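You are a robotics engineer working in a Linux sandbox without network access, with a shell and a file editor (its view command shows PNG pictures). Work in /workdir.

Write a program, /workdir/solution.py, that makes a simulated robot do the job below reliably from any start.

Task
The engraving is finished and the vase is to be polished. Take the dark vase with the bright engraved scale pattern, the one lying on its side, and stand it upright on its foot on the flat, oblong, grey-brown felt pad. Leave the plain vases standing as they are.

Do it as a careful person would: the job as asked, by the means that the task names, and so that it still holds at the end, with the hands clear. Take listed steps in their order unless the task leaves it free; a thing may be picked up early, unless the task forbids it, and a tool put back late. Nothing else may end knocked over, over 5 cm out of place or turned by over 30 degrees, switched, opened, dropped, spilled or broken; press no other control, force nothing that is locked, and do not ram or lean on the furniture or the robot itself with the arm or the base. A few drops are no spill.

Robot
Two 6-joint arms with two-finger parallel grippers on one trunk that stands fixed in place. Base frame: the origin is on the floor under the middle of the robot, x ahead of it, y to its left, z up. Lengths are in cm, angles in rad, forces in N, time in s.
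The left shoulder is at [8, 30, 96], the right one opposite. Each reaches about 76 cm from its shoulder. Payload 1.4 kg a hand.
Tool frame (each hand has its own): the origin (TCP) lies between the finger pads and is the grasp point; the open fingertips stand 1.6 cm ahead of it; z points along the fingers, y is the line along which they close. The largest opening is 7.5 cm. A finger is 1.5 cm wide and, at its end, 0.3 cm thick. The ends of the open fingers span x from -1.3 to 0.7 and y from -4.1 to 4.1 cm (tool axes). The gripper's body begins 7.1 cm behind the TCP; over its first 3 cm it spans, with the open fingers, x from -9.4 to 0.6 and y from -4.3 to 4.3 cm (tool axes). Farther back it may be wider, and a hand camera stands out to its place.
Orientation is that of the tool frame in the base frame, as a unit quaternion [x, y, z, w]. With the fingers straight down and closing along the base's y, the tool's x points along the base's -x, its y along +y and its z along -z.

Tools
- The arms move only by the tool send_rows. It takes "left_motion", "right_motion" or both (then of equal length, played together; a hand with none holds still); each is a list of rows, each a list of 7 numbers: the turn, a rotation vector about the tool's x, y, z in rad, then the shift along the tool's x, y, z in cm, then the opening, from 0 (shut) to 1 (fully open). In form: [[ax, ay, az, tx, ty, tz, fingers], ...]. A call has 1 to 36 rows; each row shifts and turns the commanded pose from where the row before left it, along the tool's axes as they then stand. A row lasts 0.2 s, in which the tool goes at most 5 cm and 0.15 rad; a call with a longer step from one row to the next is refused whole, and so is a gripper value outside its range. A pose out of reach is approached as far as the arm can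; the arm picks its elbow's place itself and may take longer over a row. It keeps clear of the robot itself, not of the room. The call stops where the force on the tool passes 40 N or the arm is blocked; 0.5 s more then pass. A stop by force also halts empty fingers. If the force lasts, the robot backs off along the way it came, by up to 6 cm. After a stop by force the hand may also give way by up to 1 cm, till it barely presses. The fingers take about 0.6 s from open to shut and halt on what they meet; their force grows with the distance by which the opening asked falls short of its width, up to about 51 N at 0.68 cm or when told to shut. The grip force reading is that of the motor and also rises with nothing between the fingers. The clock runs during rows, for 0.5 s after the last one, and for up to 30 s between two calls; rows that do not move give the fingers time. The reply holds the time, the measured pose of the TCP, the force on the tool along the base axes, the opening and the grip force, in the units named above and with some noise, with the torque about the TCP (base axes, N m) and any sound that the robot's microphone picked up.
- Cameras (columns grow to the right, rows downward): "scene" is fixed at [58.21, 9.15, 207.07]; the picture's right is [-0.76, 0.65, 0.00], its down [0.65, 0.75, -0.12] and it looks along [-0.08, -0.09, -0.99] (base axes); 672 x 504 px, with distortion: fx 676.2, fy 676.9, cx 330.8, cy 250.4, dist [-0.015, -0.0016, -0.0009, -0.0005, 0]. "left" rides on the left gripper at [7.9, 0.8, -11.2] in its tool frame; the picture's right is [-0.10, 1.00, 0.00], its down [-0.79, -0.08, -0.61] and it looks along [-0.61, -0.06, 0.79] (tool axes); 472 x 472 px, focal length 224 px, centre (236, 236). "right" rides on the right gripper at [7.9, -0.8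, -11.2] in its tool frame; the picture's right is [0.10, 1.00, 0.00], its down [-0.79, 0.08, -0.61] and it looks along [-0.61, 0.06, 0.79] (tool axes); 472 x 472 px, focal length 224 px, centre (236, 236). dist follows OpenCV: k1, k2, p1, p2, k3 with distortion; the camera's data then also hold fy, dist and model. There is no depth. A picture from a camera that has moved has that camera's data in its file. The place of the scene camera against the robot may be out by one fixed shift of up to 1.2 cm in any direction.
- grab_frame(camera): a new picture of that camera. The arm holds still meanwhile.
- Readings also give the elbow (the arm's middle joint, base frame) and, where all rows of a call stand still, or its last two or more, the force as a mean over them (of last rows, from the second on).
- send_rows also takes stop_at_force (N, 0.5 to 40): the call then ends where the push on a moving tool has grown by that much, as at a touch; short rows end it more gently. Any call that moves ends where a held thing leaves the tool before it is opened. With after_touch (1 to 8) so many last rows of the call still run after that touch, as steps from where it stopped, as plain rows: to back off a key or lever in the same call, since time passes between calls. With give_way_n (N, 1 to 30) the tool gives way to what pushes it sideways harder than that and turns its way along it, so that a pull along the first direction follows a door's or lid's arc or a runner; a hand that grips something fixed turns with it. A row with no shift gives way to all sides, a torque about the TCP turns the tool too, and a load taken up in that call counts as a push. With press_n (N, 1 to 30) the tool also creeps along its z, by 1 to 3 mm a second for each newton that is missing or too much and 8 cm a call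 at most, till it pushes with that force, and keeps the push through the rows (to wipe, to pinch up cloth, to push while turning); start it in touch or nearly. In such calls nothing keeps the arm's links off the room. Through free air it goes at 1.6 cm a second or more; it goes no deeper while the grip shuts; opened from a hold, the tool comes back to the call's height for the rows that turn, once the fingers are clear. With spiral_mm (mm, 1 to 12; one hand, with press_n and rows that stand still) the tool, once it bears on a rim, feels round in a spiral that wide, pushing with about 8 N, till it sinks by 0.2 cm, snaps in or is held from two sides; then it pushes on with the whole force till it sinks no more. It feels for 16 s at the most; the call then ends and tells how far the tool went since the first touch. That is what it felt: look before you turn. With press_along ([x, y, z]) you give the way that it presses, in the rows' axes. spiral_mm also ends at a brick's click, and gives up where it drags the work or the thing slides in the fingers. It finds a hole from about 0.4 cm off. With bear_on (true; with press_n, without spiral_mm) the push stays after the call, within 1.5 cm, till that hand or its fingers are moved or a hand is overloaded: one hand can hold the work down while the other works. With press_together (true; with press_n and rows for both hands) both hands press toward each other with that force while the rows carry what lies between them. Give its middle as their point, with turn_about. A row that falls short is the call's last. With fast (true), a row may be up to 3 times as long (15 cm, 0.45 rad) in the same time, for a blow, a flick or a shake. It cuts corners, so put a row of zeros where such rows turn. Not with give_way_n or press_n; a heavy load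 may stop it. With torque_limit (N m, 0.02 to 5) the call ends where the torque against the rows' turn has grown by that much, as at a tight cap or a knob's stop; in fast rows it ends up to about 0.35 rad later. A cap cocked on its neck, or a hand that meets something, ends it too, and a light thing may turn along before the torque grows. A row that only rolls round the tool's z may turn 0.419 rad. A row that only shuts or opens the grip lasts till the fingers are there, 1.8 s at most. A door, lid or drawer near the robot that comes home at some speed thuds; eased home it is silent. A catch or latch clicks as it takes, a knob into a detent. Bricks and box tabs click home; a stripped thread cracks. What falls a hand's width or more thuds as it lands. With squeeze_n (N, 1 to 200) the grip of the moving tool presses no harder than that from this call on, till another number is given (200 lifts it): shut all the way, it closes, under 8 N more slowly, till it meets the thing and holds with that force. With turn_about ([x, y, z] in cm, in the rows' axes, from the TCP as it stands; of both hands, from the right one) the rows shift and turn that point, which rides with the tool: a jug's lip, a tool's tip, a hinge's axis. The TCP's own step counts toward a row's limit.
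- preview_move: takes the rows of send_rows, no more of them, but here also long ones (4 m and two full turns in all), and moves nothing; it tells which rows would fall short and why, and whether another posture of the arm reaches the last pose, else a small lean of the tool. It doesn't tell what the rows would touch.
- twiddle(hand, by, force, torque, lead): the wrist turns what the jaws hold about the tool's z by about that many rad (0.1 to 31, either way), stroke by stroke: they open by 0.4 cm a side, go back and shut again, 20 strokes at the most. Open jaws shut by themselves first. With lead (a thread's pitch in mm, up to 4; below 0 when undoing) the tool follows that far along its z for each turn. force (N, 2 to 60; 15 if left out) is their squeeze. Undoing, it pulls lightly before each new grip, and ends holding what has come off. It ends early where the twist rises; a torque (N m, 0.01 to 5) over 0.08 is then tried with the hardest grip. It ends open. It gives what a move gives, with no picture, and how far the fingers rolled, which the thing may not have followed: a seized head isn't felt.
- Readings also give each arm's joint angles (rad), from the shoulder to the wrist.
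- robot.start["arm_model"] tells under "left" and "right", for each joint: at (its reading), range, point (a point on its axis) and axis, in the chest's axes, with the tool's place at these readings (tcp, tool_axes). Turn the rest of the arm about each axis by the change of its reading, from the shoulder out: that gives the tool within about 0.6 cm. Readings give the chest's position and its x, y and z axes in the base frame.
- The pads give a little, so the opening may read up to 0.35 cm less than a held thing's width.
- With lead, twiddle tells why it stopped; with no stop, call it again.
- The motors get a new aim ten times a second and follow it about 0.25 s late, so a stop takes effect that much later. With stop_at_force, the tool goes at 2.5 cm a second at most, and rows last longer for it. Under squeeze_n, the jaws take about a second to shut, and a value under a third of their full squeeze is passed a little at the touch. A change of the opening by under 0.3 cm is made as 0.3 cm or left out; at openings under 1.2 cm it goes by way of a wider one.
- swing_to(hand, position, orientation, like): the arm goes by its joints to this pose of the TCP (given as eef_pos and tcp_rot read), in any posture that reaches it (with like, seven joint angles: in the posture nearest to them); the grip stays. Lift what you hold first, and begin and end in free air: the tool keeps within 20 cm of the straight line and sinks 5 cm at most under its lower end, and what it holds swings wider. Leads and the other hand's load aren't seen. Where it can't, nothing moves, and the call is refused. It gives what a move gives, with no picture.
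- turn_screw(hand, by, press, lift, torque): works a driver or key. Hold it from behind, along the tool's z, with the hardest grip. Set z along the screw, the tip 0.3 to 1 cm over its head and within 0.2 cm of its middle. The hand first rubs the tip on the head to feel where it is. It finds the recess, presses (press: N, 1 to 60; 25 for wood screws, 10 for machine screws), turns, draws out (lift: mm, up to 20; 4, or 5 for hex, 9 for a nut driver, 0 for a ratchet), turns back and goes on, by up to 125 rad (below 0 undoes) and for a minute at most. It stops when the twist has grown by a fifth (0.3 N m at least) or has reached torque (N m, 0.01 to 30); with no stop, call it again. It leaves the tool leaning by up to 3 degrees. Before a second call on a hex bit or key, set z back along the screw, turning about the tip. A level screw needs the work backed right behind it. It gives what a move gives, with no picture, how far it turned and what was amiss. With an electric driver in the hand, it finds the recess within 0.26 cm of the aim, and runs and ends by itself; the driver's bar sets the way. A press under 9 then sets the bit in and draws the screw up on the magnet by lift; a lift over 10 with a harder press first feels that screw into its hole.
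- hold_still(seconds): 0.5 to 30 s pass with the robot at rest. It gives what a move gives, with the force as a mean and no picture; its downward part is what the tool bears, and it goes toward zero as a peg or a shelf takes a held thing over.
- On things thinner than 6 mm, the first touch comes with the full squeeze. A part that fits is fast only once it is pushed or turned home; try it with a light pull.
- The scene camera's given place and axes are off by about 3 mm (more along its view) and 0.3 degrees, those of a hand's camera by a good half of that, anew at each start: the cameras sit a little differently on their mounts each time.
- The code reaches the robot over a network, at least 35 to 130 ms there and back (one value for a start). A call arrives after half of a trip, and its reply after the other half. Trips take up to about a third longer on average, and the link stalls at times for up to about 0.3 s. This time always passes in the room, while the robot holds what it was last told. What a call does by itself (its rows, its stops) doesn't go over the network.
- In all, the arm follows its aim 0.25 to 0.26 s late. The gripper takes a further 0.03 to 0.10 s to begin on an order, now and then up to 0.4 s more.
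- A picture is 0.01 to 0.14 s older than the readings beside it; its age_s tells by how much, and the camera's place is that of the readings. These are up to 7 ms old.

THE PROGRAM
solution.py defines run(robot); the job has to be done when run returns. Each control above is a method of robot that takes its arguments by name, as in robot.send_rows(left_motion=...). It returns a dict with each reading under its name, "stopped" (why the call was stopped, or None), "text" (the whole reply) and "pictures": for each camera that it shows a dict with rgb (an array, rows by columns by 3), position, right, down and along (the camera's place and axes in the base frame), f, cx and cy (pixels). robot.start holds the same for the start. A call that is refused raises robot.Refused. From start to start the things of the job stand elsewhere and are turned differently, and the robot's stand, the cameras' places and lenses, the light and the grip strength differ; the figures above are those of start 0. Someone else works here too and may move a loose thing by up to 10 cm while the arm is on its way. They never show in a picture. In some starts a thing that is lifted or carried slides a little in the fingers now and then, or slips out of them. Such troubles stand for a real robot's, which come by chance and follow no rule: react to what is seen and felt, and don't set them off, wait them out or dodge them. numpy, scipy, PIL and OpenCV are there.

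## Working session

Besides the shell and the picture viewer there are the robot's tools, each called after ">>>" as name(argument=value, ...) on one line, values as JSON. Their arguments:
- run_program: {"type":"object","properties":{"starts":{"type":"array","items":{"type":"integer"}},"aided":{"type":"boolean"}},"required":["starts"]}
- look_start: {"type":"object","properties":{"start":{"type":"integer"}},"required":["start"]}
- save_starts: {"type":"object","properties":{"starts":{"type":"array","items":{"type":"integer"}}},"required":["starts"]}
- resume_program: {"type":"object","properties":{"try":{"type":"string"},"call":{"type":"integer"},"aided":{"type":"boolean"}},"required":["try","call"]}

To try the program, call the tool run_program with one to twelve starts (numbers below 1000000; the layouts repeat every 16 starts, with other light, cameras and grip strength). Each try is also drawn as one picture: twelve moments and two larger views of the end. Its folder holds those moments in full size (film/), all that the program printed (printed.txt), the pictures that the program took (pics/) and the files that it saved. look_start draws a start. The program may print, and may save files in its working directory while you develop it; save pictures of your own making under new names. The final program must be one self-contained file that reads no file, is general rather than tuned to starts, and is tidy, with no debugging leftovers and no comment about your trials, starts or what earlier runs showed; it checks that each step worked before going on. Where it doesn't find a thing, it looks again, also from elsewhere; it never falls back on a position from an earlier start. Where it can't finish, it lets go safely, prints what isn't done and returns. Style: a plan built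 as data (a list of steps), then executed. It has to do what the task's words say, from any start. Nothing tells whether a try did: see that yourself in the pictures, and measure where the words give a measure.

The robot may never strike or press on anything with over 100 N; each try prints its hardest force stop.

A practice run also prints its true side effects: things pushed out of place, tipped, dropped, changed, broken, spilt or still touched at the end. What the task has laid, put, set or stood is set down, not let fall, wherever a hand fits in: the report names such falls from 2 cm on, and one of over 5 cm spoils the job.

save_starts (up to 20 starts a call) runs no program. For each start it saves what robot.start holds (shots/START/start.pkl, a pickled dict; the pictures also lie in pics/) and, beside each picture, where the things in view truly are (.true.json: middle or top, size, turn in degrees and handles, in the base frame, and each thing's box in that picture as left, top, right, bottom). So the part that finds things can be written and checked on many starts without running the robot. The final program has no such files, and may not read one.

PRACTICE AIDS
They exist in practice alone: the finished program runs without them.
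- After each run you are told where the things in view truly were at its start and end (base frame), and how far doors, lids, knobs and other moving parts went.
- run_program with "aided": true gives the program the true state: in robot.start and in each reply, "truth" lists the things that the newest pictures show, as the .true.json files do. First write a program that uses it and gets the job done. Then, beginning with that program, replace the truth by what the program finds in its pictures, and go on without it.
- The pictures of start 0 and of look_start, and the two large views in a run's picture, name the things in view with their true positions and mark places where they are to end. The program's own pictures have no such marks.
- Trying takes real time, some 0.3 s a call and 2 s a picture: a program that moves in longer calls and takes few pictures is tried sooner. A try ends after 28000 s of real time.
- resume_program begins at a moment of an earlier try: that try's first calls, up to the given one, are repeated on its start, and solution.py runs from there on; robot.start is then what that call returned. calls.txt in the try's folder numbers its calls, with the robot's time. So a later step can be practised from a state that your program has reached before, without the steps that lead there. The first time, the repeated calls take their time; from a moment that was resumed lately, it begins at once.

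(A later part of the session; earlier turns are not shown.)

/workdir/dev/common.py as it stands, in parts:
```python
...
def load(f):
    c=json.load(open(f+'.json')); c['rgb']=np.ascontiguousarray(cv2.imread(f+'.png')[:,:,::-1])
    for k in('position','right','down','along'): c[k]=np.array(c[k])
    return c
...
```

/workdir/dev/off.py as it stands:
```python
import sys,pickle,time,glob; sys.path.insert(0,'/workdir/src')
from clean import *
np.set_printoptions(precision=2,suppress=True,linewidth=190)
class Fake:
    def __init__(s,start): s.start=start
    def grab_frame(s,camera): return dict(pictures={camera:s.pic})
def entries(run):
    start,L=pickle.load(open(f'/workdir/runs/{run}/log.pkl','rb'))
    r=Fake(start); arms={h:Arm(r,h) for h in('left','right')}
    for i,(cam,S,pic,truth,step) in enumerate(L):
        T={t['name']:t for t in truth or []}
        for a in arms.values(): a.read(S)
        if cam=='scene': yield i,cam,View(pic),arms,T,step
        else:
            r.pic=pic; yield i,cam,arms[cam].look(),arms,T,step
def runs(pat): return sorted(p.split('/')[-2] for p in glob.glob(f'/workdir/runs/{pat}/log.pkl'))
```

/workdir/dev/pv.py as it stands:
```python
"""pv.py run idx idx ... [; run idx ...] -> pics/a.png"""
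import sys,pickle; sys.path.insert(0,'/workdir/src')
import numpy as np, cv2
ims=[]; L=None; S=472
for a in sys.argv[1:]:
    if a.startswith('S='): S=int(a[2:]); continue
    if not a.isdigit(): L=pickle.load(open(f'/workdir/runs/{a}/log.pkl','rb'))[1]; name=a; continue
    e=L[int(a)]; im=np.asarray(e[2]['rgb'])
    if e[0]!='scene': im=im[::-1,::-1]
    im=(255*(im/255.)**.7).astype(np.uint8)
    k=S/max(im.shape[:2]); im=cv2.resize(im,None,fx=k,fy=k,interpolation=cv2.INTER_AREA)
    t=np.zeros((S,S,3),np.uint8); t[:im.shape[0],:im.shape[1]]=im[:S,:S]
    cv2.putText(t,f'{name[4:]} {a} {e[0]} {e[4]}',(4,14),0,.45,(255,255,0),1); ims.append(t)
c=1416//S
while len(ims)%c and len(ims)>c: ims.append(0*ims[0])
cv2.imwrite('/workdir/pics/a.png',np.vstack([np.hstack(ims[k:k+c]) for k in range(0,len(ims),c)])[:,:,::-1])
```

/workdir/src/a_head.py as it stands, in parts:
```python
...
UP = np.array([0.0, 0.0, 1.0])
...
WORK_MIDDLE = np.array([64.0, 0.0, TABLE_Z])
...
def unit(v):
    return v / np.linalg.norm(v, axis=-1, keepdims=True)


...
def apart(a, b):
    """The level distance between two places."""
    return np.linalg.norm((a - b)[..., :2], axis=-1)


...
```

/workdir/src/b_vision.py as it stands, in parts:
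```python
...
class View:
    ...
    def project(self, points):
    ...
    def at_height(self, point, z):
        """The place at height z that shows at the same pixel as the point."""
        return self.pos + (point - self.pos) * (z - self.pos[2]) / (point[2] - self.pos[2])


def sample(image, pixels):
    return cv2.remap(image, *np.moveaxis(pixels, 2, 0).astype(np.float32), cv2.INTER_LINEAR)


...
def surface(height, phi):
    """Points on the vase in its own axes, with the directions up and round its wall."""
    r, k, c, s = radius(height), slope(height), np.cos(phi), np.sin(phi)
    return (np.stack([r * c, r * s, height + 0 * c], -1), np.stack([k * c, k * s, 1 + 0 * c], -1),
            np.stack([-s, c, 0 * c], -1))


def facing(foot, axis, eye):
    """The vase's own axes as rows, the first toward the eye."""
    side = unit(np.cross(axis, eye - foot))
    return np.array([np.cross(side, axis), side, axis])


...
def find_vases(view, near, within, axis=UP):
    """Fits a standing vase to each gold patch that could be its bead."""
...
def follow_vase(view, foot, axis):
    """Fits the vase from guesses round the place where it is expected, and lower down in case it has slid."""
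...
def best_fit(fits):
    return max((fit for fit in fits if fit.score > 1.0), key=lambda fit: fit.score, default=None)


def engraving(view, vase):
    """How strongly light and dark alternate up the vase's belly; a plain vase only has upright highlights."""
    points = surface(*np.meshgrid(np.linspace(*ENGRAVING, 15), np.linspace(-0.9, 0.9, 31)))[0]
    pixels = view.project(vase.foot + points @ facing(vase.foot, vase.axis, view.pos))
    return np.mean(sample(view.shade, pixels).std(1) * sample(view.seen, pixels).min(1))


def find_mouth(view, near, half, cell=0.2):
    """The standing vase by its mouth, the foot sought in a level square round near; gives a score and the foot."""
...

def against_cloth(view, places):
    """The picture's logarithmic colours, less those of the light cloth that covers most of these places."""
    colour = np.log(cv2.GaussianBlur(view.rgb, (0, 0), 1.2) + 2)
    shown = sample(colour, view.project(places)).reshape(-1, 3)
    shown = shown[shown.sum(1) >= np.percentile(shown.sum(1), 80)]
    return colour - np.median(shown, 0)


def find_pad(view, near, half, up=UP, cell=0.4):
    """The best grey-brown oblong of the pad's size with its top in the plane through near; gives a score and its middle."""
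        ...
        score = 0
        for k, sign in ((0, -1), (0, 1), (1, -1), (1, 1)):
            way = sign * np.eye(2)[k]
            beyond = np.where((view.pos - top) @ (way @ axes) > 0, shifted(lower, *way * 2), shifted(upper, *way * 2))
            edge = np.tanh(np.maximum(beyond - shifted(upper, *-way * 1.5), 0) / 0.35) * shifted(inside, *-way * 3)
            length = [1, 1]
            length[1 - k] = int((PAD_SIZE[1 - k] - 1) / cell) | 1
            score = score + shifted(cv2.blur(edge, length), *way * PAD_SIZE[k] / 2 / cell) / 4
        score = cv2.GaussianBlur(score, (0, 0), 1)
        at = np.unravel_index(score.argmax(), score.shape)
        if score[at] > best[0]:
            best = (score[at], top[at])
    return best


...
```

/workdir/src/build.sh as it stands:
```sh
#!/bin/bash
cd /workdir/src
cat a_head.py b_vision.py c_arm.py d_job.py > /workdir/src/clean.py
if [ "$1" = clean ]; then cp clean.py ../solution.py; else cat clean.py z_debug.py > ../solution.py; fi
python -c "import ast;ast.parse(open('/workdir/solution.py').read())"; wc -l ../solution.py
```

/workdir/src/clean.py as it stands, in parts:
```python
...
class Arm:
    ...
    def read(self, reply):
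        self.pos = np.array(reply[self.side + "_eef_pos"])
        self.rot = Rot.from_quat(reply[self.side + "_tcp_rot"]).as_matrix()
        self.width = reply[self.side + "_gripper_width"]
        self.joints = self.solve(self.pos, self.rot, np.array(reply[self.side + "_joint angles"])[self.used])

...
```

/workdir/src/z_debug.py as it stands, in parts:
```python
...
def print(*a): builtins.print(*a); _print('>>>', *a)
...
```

```bash
cd /workdir/dev; cat > t8.py <<'EOF'
from off import *
import re
for run in runs('01[23]_*'):
    t=open(f'/workdir/runs/{run}/debug.txt').read()
    out=[];out2=[]
    for m in re.finditer(r'pic (\d+) scene TRUE (\[.*?\]) tilt (\d+) z \S+ pad (\[.*?\])\n\s+pad (\S+) \[(.*?)\]\n\s+mouth (\S+) \[(.*?)\]',t):
        v=np.array(eval(m[2])); p=np.array(eval(m[4])); pe=np.array(m[6].split(),float)-p; me=np.array(m[8].split(),float)-v
        if not out: p0=pe
        out.append('%s/%.1f'%(m[5][1:],apart(pe,p0))); out2.append('%s/%.1f'%(m[7][1:],apart(me,p0)))
    print(run[4:],'pad',p0[:2],' '.join(out)); print('      mouth',' '.join(out2))
EOF
python t8.py; cd ..; python dev/pv.py S=472 013_start11 2 20 26 013_start16 2 20 26
```

```text
start0 pad [0.36 0.88] .62/0.0 .62/0.0 .63/0.0
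      mouth .31/12.8 .99/0.8 .93/0.5
start1 pad [ 0.19 -0.17] .66/0.0 .66/0.0 .67/0.0 .56/0.4 .49/0.4 .48/0.4 .49/0.4 .43/0.4 .19/27.7 .51/0.4 .51/0.4
      mouth .92/0.7 .89/0.8 .76/0.3 .77/0.5 .78/0.3 .78/0.4 .84/0.4 .77/0.3 .77/0.7 .78/0.9 .80/0.5
start2 pad [-0.5   0.43] .66/0.0 .66/0.0 .41/0.4 .23/33.8 .47/0.4 .47/0.4 .47/0.4
      mouth .83/0.3 .82/0.2 .78/0.2 .79/0.1 .79/0.5 .74/0.3 .77/0.7
start3 pad [0.45 0.08] .68/0.0 .68/0.0 .51/0.0 .30/0.6 .53/0.4 .52/0.4 .52/0.4 .53/0.4
      mouth .86/0.5 .77/0.3 .74/1.1 .70/0.3 .60/1.3 .58/0.2 .54/0.5 .65/0.9
start4 pad [-0.06  0.08] .65/0.0 .66/0.0 .56/0.4 .28/0.8 .48/0.6 .49/0.4 .50/0.4
      mouth .96/0.6 .93/0.6 .81/0.1 .69/0.1 .68/0.5 .68/0.5 .70/1.4
start5 pad [-0.29  0.58] .62/0.0 .62/0.0 .43/0.6 .42/0.6 .42/0.4
      mouth .97/0.3 .89/0.4 .86/0.1 .80/0.3 .77/0.4
start7 pad [-0.26 -0.8 ] .63/0.0 .62/0.0
      mouth .95/0.1 .86/0.4
start9 pad [0.07 0.8 ] .63/0.0 .63/0.0 .42/0.6 .63/0.0 .44/0.6 .42/0.4 .43/0.4 .48/0.4 .48/0.4
      mouth .95/0.5 .86/0.4 .83/0.4 .77/0.6 .81/0.5 .84/0.5 .82/0.9 .29/8.0 .82/0.8
start0 pad [0.36 0.88] .63/0.0 .63/0.0 .63/0.4 .62/0.4 .50/0.4 .43/0.4 .41/0.4 .33/0.5 .46/0.4 .46/0.4
      mouth .99/0.7 .95/0.5 .87/0.9 .94/0.5 .89/0.5 .80/0.4 .72/0.2 .76/0.6 .82/0.5 .84/0.7
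start11 pad [-0.58  1.01] .66/0.0 .66/0.0 .66/0.0 .66/0.0 .66/0.0 .51/0.4 .40/0.6 .24/0.4 .22/0.6 .35/0.6 .45/0.4 .49/0.4
      mouth .85/0.8 .85/0.9 .82/0.5 .81/0.9 .81/0.6 .78/0.7 .78/0.3 .81/0.2 .79/0.0 .65/0.4 .60/0.2 .73/1.7
start16 pad [ 1.72 -0.59] .71/0.0 .71/0.0 .71/0.0 .71/0.0 .63/0.0 .54/0.4 .50/0.4 .50/0.4 .56/0.4 .57/0.4
      mouth .56/0.5 .57/0.4 .42/0.8 .46/0.2 .47/0.2 .49/0.5 .58/0.5 .41/4.1 .44/3.9 .53/2.7
start36 pad [-0.46  0.04] .69/0.0 .69/0.0 .69/0.0 .69/0.0 .64/0.0 .54/0.6 .47/0.6 .49/0.4 .49/0.4 .49/0.4
      mouth .51/1.3 .51/1.5 .53/0.7 .55/0.3 .59/0.2 .57/0.2 .58/0.2 .48/0.1 .46/0.3 .51/3.4
start38 pad [0.8  0.52] .64/0.0 .65/0.0 .54/0.4 .44/0.6 .40/0.4 .49/0.4 .60/0.0 .62/0.4
      mouth .60/0.1 .53/0.2 .60/0.6 .48/0.2 .54/0.6 .54/0.1 .56/0.3 .63/2.7
start7 pad [-0.26 -0.8 ] .64/0.0 .62/0.0 .59/0.0 .58/0.0 .46/0.4 .33/0.4 .25/0.9 .33/0.6 .42/0.6 .50/0.4
      mouth .95/0.3 .87/0.3 .92/0.2 .86/0.1 .77/0.4 .74/0.1 .76/0.2 .81/0.3 .81/0.2 .79/0.6
```

View /workdir/pics/a.png

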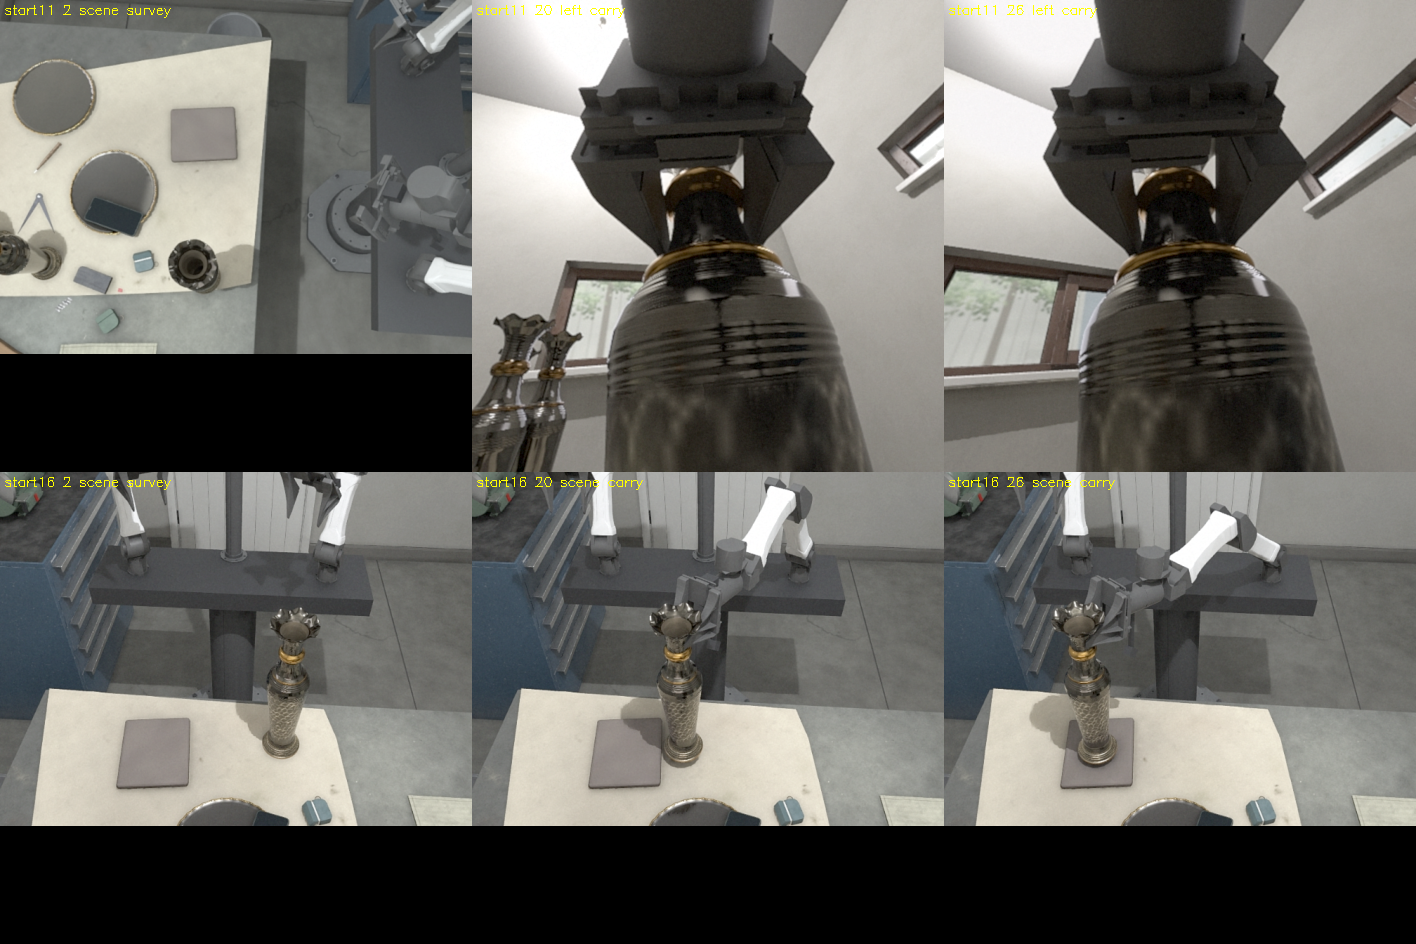

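```bash
cd /workdir/src
python - <<'EOF'
s=open('b_vision.py').read()
def sub(a,b):
    global s
    assert s.count(a)==1,(s.count(a),a); s=s.replace(a,b)
sub("""        score = cv2.GaussianBlur(score, (0, 0), 1)
""","""        score = cv2.GaussianBlur(score, (0, 0), 1) * (apart(top, near) < half)
""")
sub('''def against_cloth(''','''def spot_vase(view, near, within):
    """Where the upright vase has its foot, at the height of near: by its outline from aslant, by its mouth from above."""
    if unit(view.pos - near)[2] < 0.85:
        vase = best_fit([follow_vase(view, near, UP)] + find_vases(view, near, 2 * within))
        if vase and apart(view.at_height(vase.foot, near[2]), near) < within:
            return view.at_height(vase.foot, near[2])
    score, foot = find_mouth(view, near, within)
    return foot if score > 0.5 else None


def against_cloth(''')
open('b_vision.py','w').write(s)
EOF
./build.sh; cd ../dev; cat > t9.py <<'EOF'
from off import *
rng=np.random.default_rng(0)
for run in ('013_start16','013_start36','013_start38'):
    out=[]
    for i,cam,v,arms,T,step in entries(run):
        if cam=='scene':
            t=T['engraved vase']; c=np.array([*t['centre'][:2],t['centre'][2]-20.2]); near=c+np.r_[rng.uniform(-3,3,2),0]
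            t0=time.time(); f=best_fit([follow_vase(v,near,UP)]+find_vases(v,near,12))
            out.append('%d:'%i+('none' if f is None else '%.2f %s t%d'%(f.score,(v.at_height(f.foot,c[2])-c)[:2].round(1),t['tilt'])))
    print(run,unit(v.pos-c)[2].round(2),' '.join(out))
for run in runs('013_*'):
    for i,cam,v,arms,T,step in entries(run):
        if cam!='scene' and step=='survey':
            f=best_fit(find_vases(v,WORK_MIDDLE,45))
            if not f: print(run,i,cam,'no vase'); continue
            c=np.array(T['engraved vase']['centre']); p=np.array(T['felt pad']['centre']) if 'felt pad' in T else c*np.nan
            res=[]
            for rise in (1.9,0):
                mid=WORK_MIDDLE+UP*((f.foot-WORK_MIDDLE)@f.axis+rise)/f.axis[2]
                s,pad=find_pad(v,mid,32,f.axis); res.append('%.2f %s'%(s,((pad-f.foot)-(p-c))[:2].round(1)))
            print(run,i,cam,'%.2f e%.3f'%(f.score,engraving(v,f)),'on pad' if apart(c,p)<3 else '',res)
EOF
python t9.py
```

```text
852 ../solution.py
013_start16 0.82 2:1.42 [ 1.2 -1.1] t0 10:1.30 [ 1. -1.] t1 14:1.58 [ 0.1 -0.7] t2 16:1.57 [ 0.7 -0.9] t0 18:1.53 [ 1.1 -1.1] t2 20:1.47 [ 0.7 -0.7] t1 22:1.42 [ 0.6 -0.8] t0 24:1.24 [ 1.5 -1.3] t2 26:1.25 [ 1.4 -1.2] t2 29:1.37 [ 1.3 -1.4] t2
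013_start36 0.79 2:1.71 [0.1 0.5] t0 10:1.16 [0.3 1.3] t0 13:1.09 [0.3 1.6] t1 15:1.08 [0.5 1.6] t1 17:1.26 [0.6 1.6] t1 19:1.27 [0.4 1.4] t1 21:1.22 [0.5 1.4] t1 23:1.26 [1.  1.6] t2 25:1.03 [0.7 1.4] t1 28:1.45 [0.6 1.3] t1
013_start38 0.86 2:1.59 [ 0.6 -0.2] t0 10:1.53 [ 0.7 -0.3] t1 15:1.54 [ 0.6 -0.2] t0 17:1.48 [ 0.5 -0.2] t0 19:1.57 [ 0.8 -0.3] t1 21:1.44 [ 0.4 -0.5] t0 23:1.61 [ 0.2 -0.4] t1 26:1.65 [ 0.6 -0.4] t0
013_start0 0 left 1.88 e0.045  ['0.74 [0.4 0.8]', '0.55 [ 2.6 -1.4]']
013_start0 1 right 1.59 e0.049  ['0.36 [-2.2 -0.8]', '0.37 [ 0.2 -0.3]']
013_start0 26 left 1.54 e0.050 on pad ['0.53 [-2.4  2.3]', '0.47 [-0.1  1. ]']
013_start0 27 right 1.60 e0.051 on pad ['0.27 [-2.3 -0.6]', '0.28 [0.4 0.1]']
013_start11 0 left 1.49 e0.032  ['0.65 [-2.6  0.2]', '0.53 [-1.7 -1.7]']
013_start11 1 right 1.48 e0.041  ['0.38 [-0.9 -0.4]', '0.38 [1.4 0.7]']
013_start11 30 left 1.48 e0.026 on pad ['0.55 [-3.3  2.6]', '0.52 [-1.4  1.2]']
013_start11 31 right 1.67 e0.042 on pad ['0.31 [-2.7 -1.5]', '0.32 [-0.6 -0.5]']
013_start16 0 left 1.61 e0.037  ['0.64 [0.7 0.3]', '0.55 [ 0.5 -1.4]']
013_start16 1 right 1.61 e0.051  ['0.36 [-2.1  0.1]', '0.37 [0.6 0.6]']
013_start16 27 left 1.34 e0.039 on pad ['0.56 [-4.3  3.5]', '0.53 [-2.  2.]']
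013_start16 28 right 1.74 e0.063 on pad ['0.28 [-4.2 -0.7]', '0.30 [-1.9  0.1]']
013_start36 0 left 1.80 e0.037  ['0.79 [-1.3  1.6]', '0.74 [ 0.5 -0.2]']
013_start36 1 right 1.46 e0.030  ['0.40 [-0.9 -0.1]', '0.40 [1.9 0.2]']
013_start36 26 left 1.64 e0.038 on pad ['0.56 [-3.5  3. ]', '0.57 [-1.8  1.6]']
013_start36 27 right 1.55 e0.037 on pad ['0.34 [-3.4 -1. ]', '0.36 [-0.7 -0.4]']
013_start38 0 left 1.55 e0.052  ['0.64 [-0.2  0. ]', '0.54 [-0.5 -1.6]']
013_start38 1 right 1.50 e0.037  ['0.42 [-1.6 -0.5]', '0.43 [0.7 0. ]']
013_start38 24 left 1.53 e0.053 on pad ['0.55 [-3.6  2.9]', '0.56 [-1.8  1.4]']
013_start38 25 right 1.58 e0.045 on pad ['0.29 [-2.4 -1. ]', '0.31 [-0.1 -0.3]']
013_start7 0 left 1.64 e0.029  ['0.61 [-0.4  0.3]', '0.53 [-0.7 -1.3]']
013_start7 1 right 1.38 e0.023  ['0.47 [-0.7  0. ]', '0.47 [1.6 0.3]']
013_start7 13 left 1.52 e0.032  ['0.63 [-1.5  0.5]', '0.50 [-1.8 -1.1]']
013_start7 14 right 1.32 e0.021  ['0.49 [-1.6 -0.9]', '0.48 [ 1.1 -0.6]']
013_start7 35 left 1.52 e0.023 on pad ['0.54 [-3.7  3. ]', '0.50 [-1.8  1.8]']
013_start7 36 right 1.52 e0.032 on pad ['0.42 [-3.2 -1.3]', '0.45 [-0.9 -0.6]']
```

```bash
cd /workdir/dev; cat > t10.py <<'EOF'
from off import *
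D=[]
for run in runs('01[23]_*'):
    for i,cam,v,arms,T,step in entries(run):
        if cam!='scene' and step in('survey','face'):
            c=np.array(T['engraved vase']['centre'])
            for f in find_vases(v,WORK_MIDDLE,75):
                if f.score>1.05:
                    pts=surface(*np.meshgrid(np.arange(5,24,.2),np.linspace(-1,1,41)))[0]
                    px=v.project(f.foot+pts@facing(f.foot,f.axis,v.pos))
                    D.append((apart(f.foot,c)<10,run,i,np.linalg.norm(f.foot+18*f.axis-v.pos),sample(v.shade,px).T[::-1],sample(v.seen,px).T[::-1],f.score))
pickle.dump(D,open('tex.pkl','wb'))
E=[d for d in D if d[0]][::2][:48]; P=[d for d in D if not d[0]][:32]
rows=[]
for G in (E,P):
    for k in range(0,len(G),16):
        r=[np.pad(d[4],2) for d in G[k:k+16]]; r+= [0*r[0]]*(16-len(r)); rows.append(np.hstack(r))
cv2.imwrite('/workdir/pics/a.png',cv2.resize((np.vstack(rows)*350).clip(0,255).astype(np.uint8),None,fx=1.9,fy=1.9)); print(len(D),len(E),len(P))
EOF
python t10.py
```

```text
103 36 32
```

View /workdir/pics/a.png

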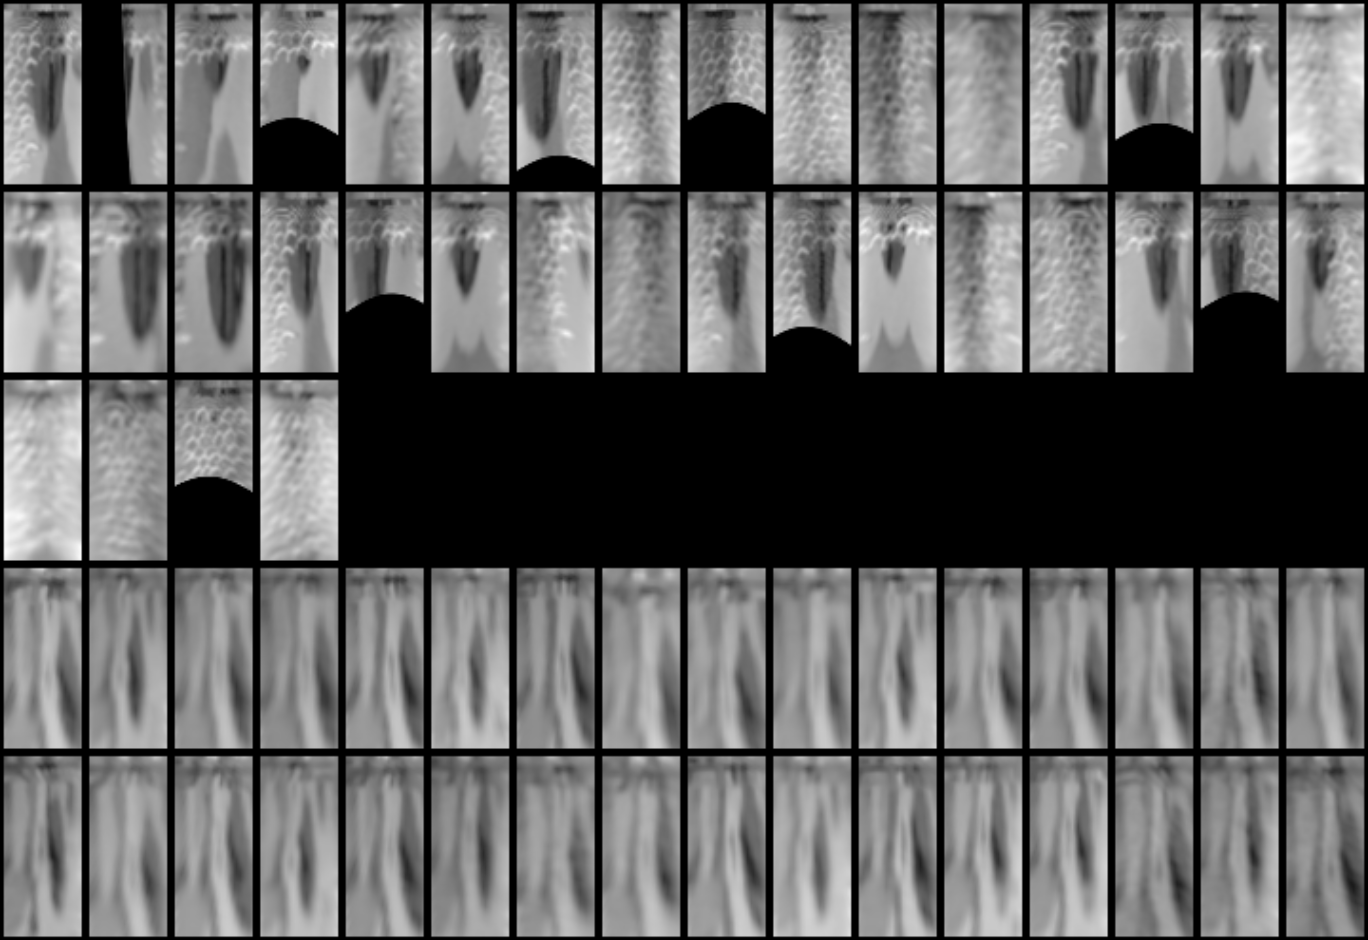

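```bash
cd /workdir/dev; cat > t11.py <<'EOF'
from off import *
D=pickle.load(open('tex.pkl','rb')); H=np.arange(5,24,.2)[::-1]
for lo,hi in ((17,20.5),(15,20.5),(16,21),(12,20.5)):
  for k in (2,3,4,5):
    out={True:[],False:[]}
    for eng,run,i,d,im,seen,sc in D:
        L=np.log(im+.05); b=np.abs(2*L[k:-k]-L[:-2*k]-L[2*k:]); ok=(seen[k:-k]*seen[:-2*k]*seen[2*k:]>.99)&((H[k:-k]>lo)&(H[k:-k]<hi))[:,None]
        if ok.sum()>200: out[bool(eng)].append((b[ok].mean(),d))
    e,p=np.array(out[True]),np.array(out[False])
    print(lo,hi,k,'engraved',np.sort(e[:,0])[:5].round(3)*100,'near(<45)',np.sort(e[e[:,1]<45,0])[:3].round(3)*100,'plain',np.sort(p[:,0])[-4:].round(3)*100,'ratio %.2f'%(e[:,0].min()/p[:,0].max()))
EOF
python t11.py
```

```text
17 20.5 2 engraved [3.8 4.1 4.2 4.3 4.6] near(<45) [10.1 10.2 10.2] plain [1.7 1.9 2.  2.3] ratio 1.62
17 20.5 3 engraved [6.2 7.  7.  7.1 8.6] near(<45) [14.6 14.8 14.9] plain [3.2 3.4 3.5 3.8] ratio 1.65
17 20.5 4 engraved [ 7.7  8.8  9.1  9.1 10.2] near(<45) [16.6 16.6 17.1] plain [4.6 4.8 4.9 5. ] ratio 1.55
17 20.5 5 engraved [ 8.7  9.9 10.4 10.5 10.9] near(<45) [16.3 17.  17.3] plain [6.  6.1 6.2 6.2] ratio 1.40
15 20.5 2 engraved [3.6 3.9 4.3 4.3 4.4] near(<45) [7.3 7.4 7.7] plain [1.5 1.8 1.8 2.2] ratio 1.67
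15 20.5 3 engraved [6.5 6.8 7.2 7.3 7.5] near(<45) [10.6 10.7 11.1] plain [2.8 3.1 3.1 3.5] ratio 1.88
15 20.5 4 engraved [8.  9.  9.2 9.9 9.9] near(<45) [12.9 13.1 13.5] plain [3.9 4.3 4.3 4.4] ratio 1.81
15 20.5 5 engraved [ 8.8  9.8 10.3 11.1 11.3] near(<45) [14.8 15.2 15.2] plain [4.9 5.3 5.3 5.4] ratio 1.63
16 21 2 engraved [3.9 4.2 4.3 4.4 4.5] near(<45) [9.1 9.1 9.2] plain [1.7 2.  2.1 2.4] ratio 1.65
16 21 3 engraved [6.5 7.2 7.3 7.5 7.9] near(<45) [12.8 12.9 12.9] plain [3.2 3.5 3.6 3.7] ratio 1.75
16 21 4 engraved [ 8.2  9.2  9.4  9.5 10.7] near(<45) [15.2 15.3 15.5] plain [4.5 4.7 4.8 4.8] ratio 1.69
16 21 5 engraved [ 9.2 10.1 10.8 10.9 11.1] near(<45) [16.6 16.8 17.2] plain [5.8 5.9 5.9 5.9] ratio 1.55
12 20.5 2 engraved [3.1 3.5 3.5 3.6 3.7] near(<45) [5.8 6.  6.1] plain [1.7 1.9 2.  2.3] ratio 1.37
12 20.5 3 engraved [5.8 5.9 6.1 6.2 6.3] near(<45) [8.5 8.8 9. ] plain [3.  3.1 3.4 3.7] ratio 1.54
12 20.5 4 engraved [7.1 7.9 8.  8.4 8.6] near(<45) [10.  10.9 11.2] plain [4.2 4.3 4.5 4.9] ratio 1.44
12 20.5 5 engraved [ 7.8  8.6  9.  10.2 10.4] near(<45) [11.1 12.6 12.8] plain [5.4 5.5 5.6 6.1] ratio 1.28
```

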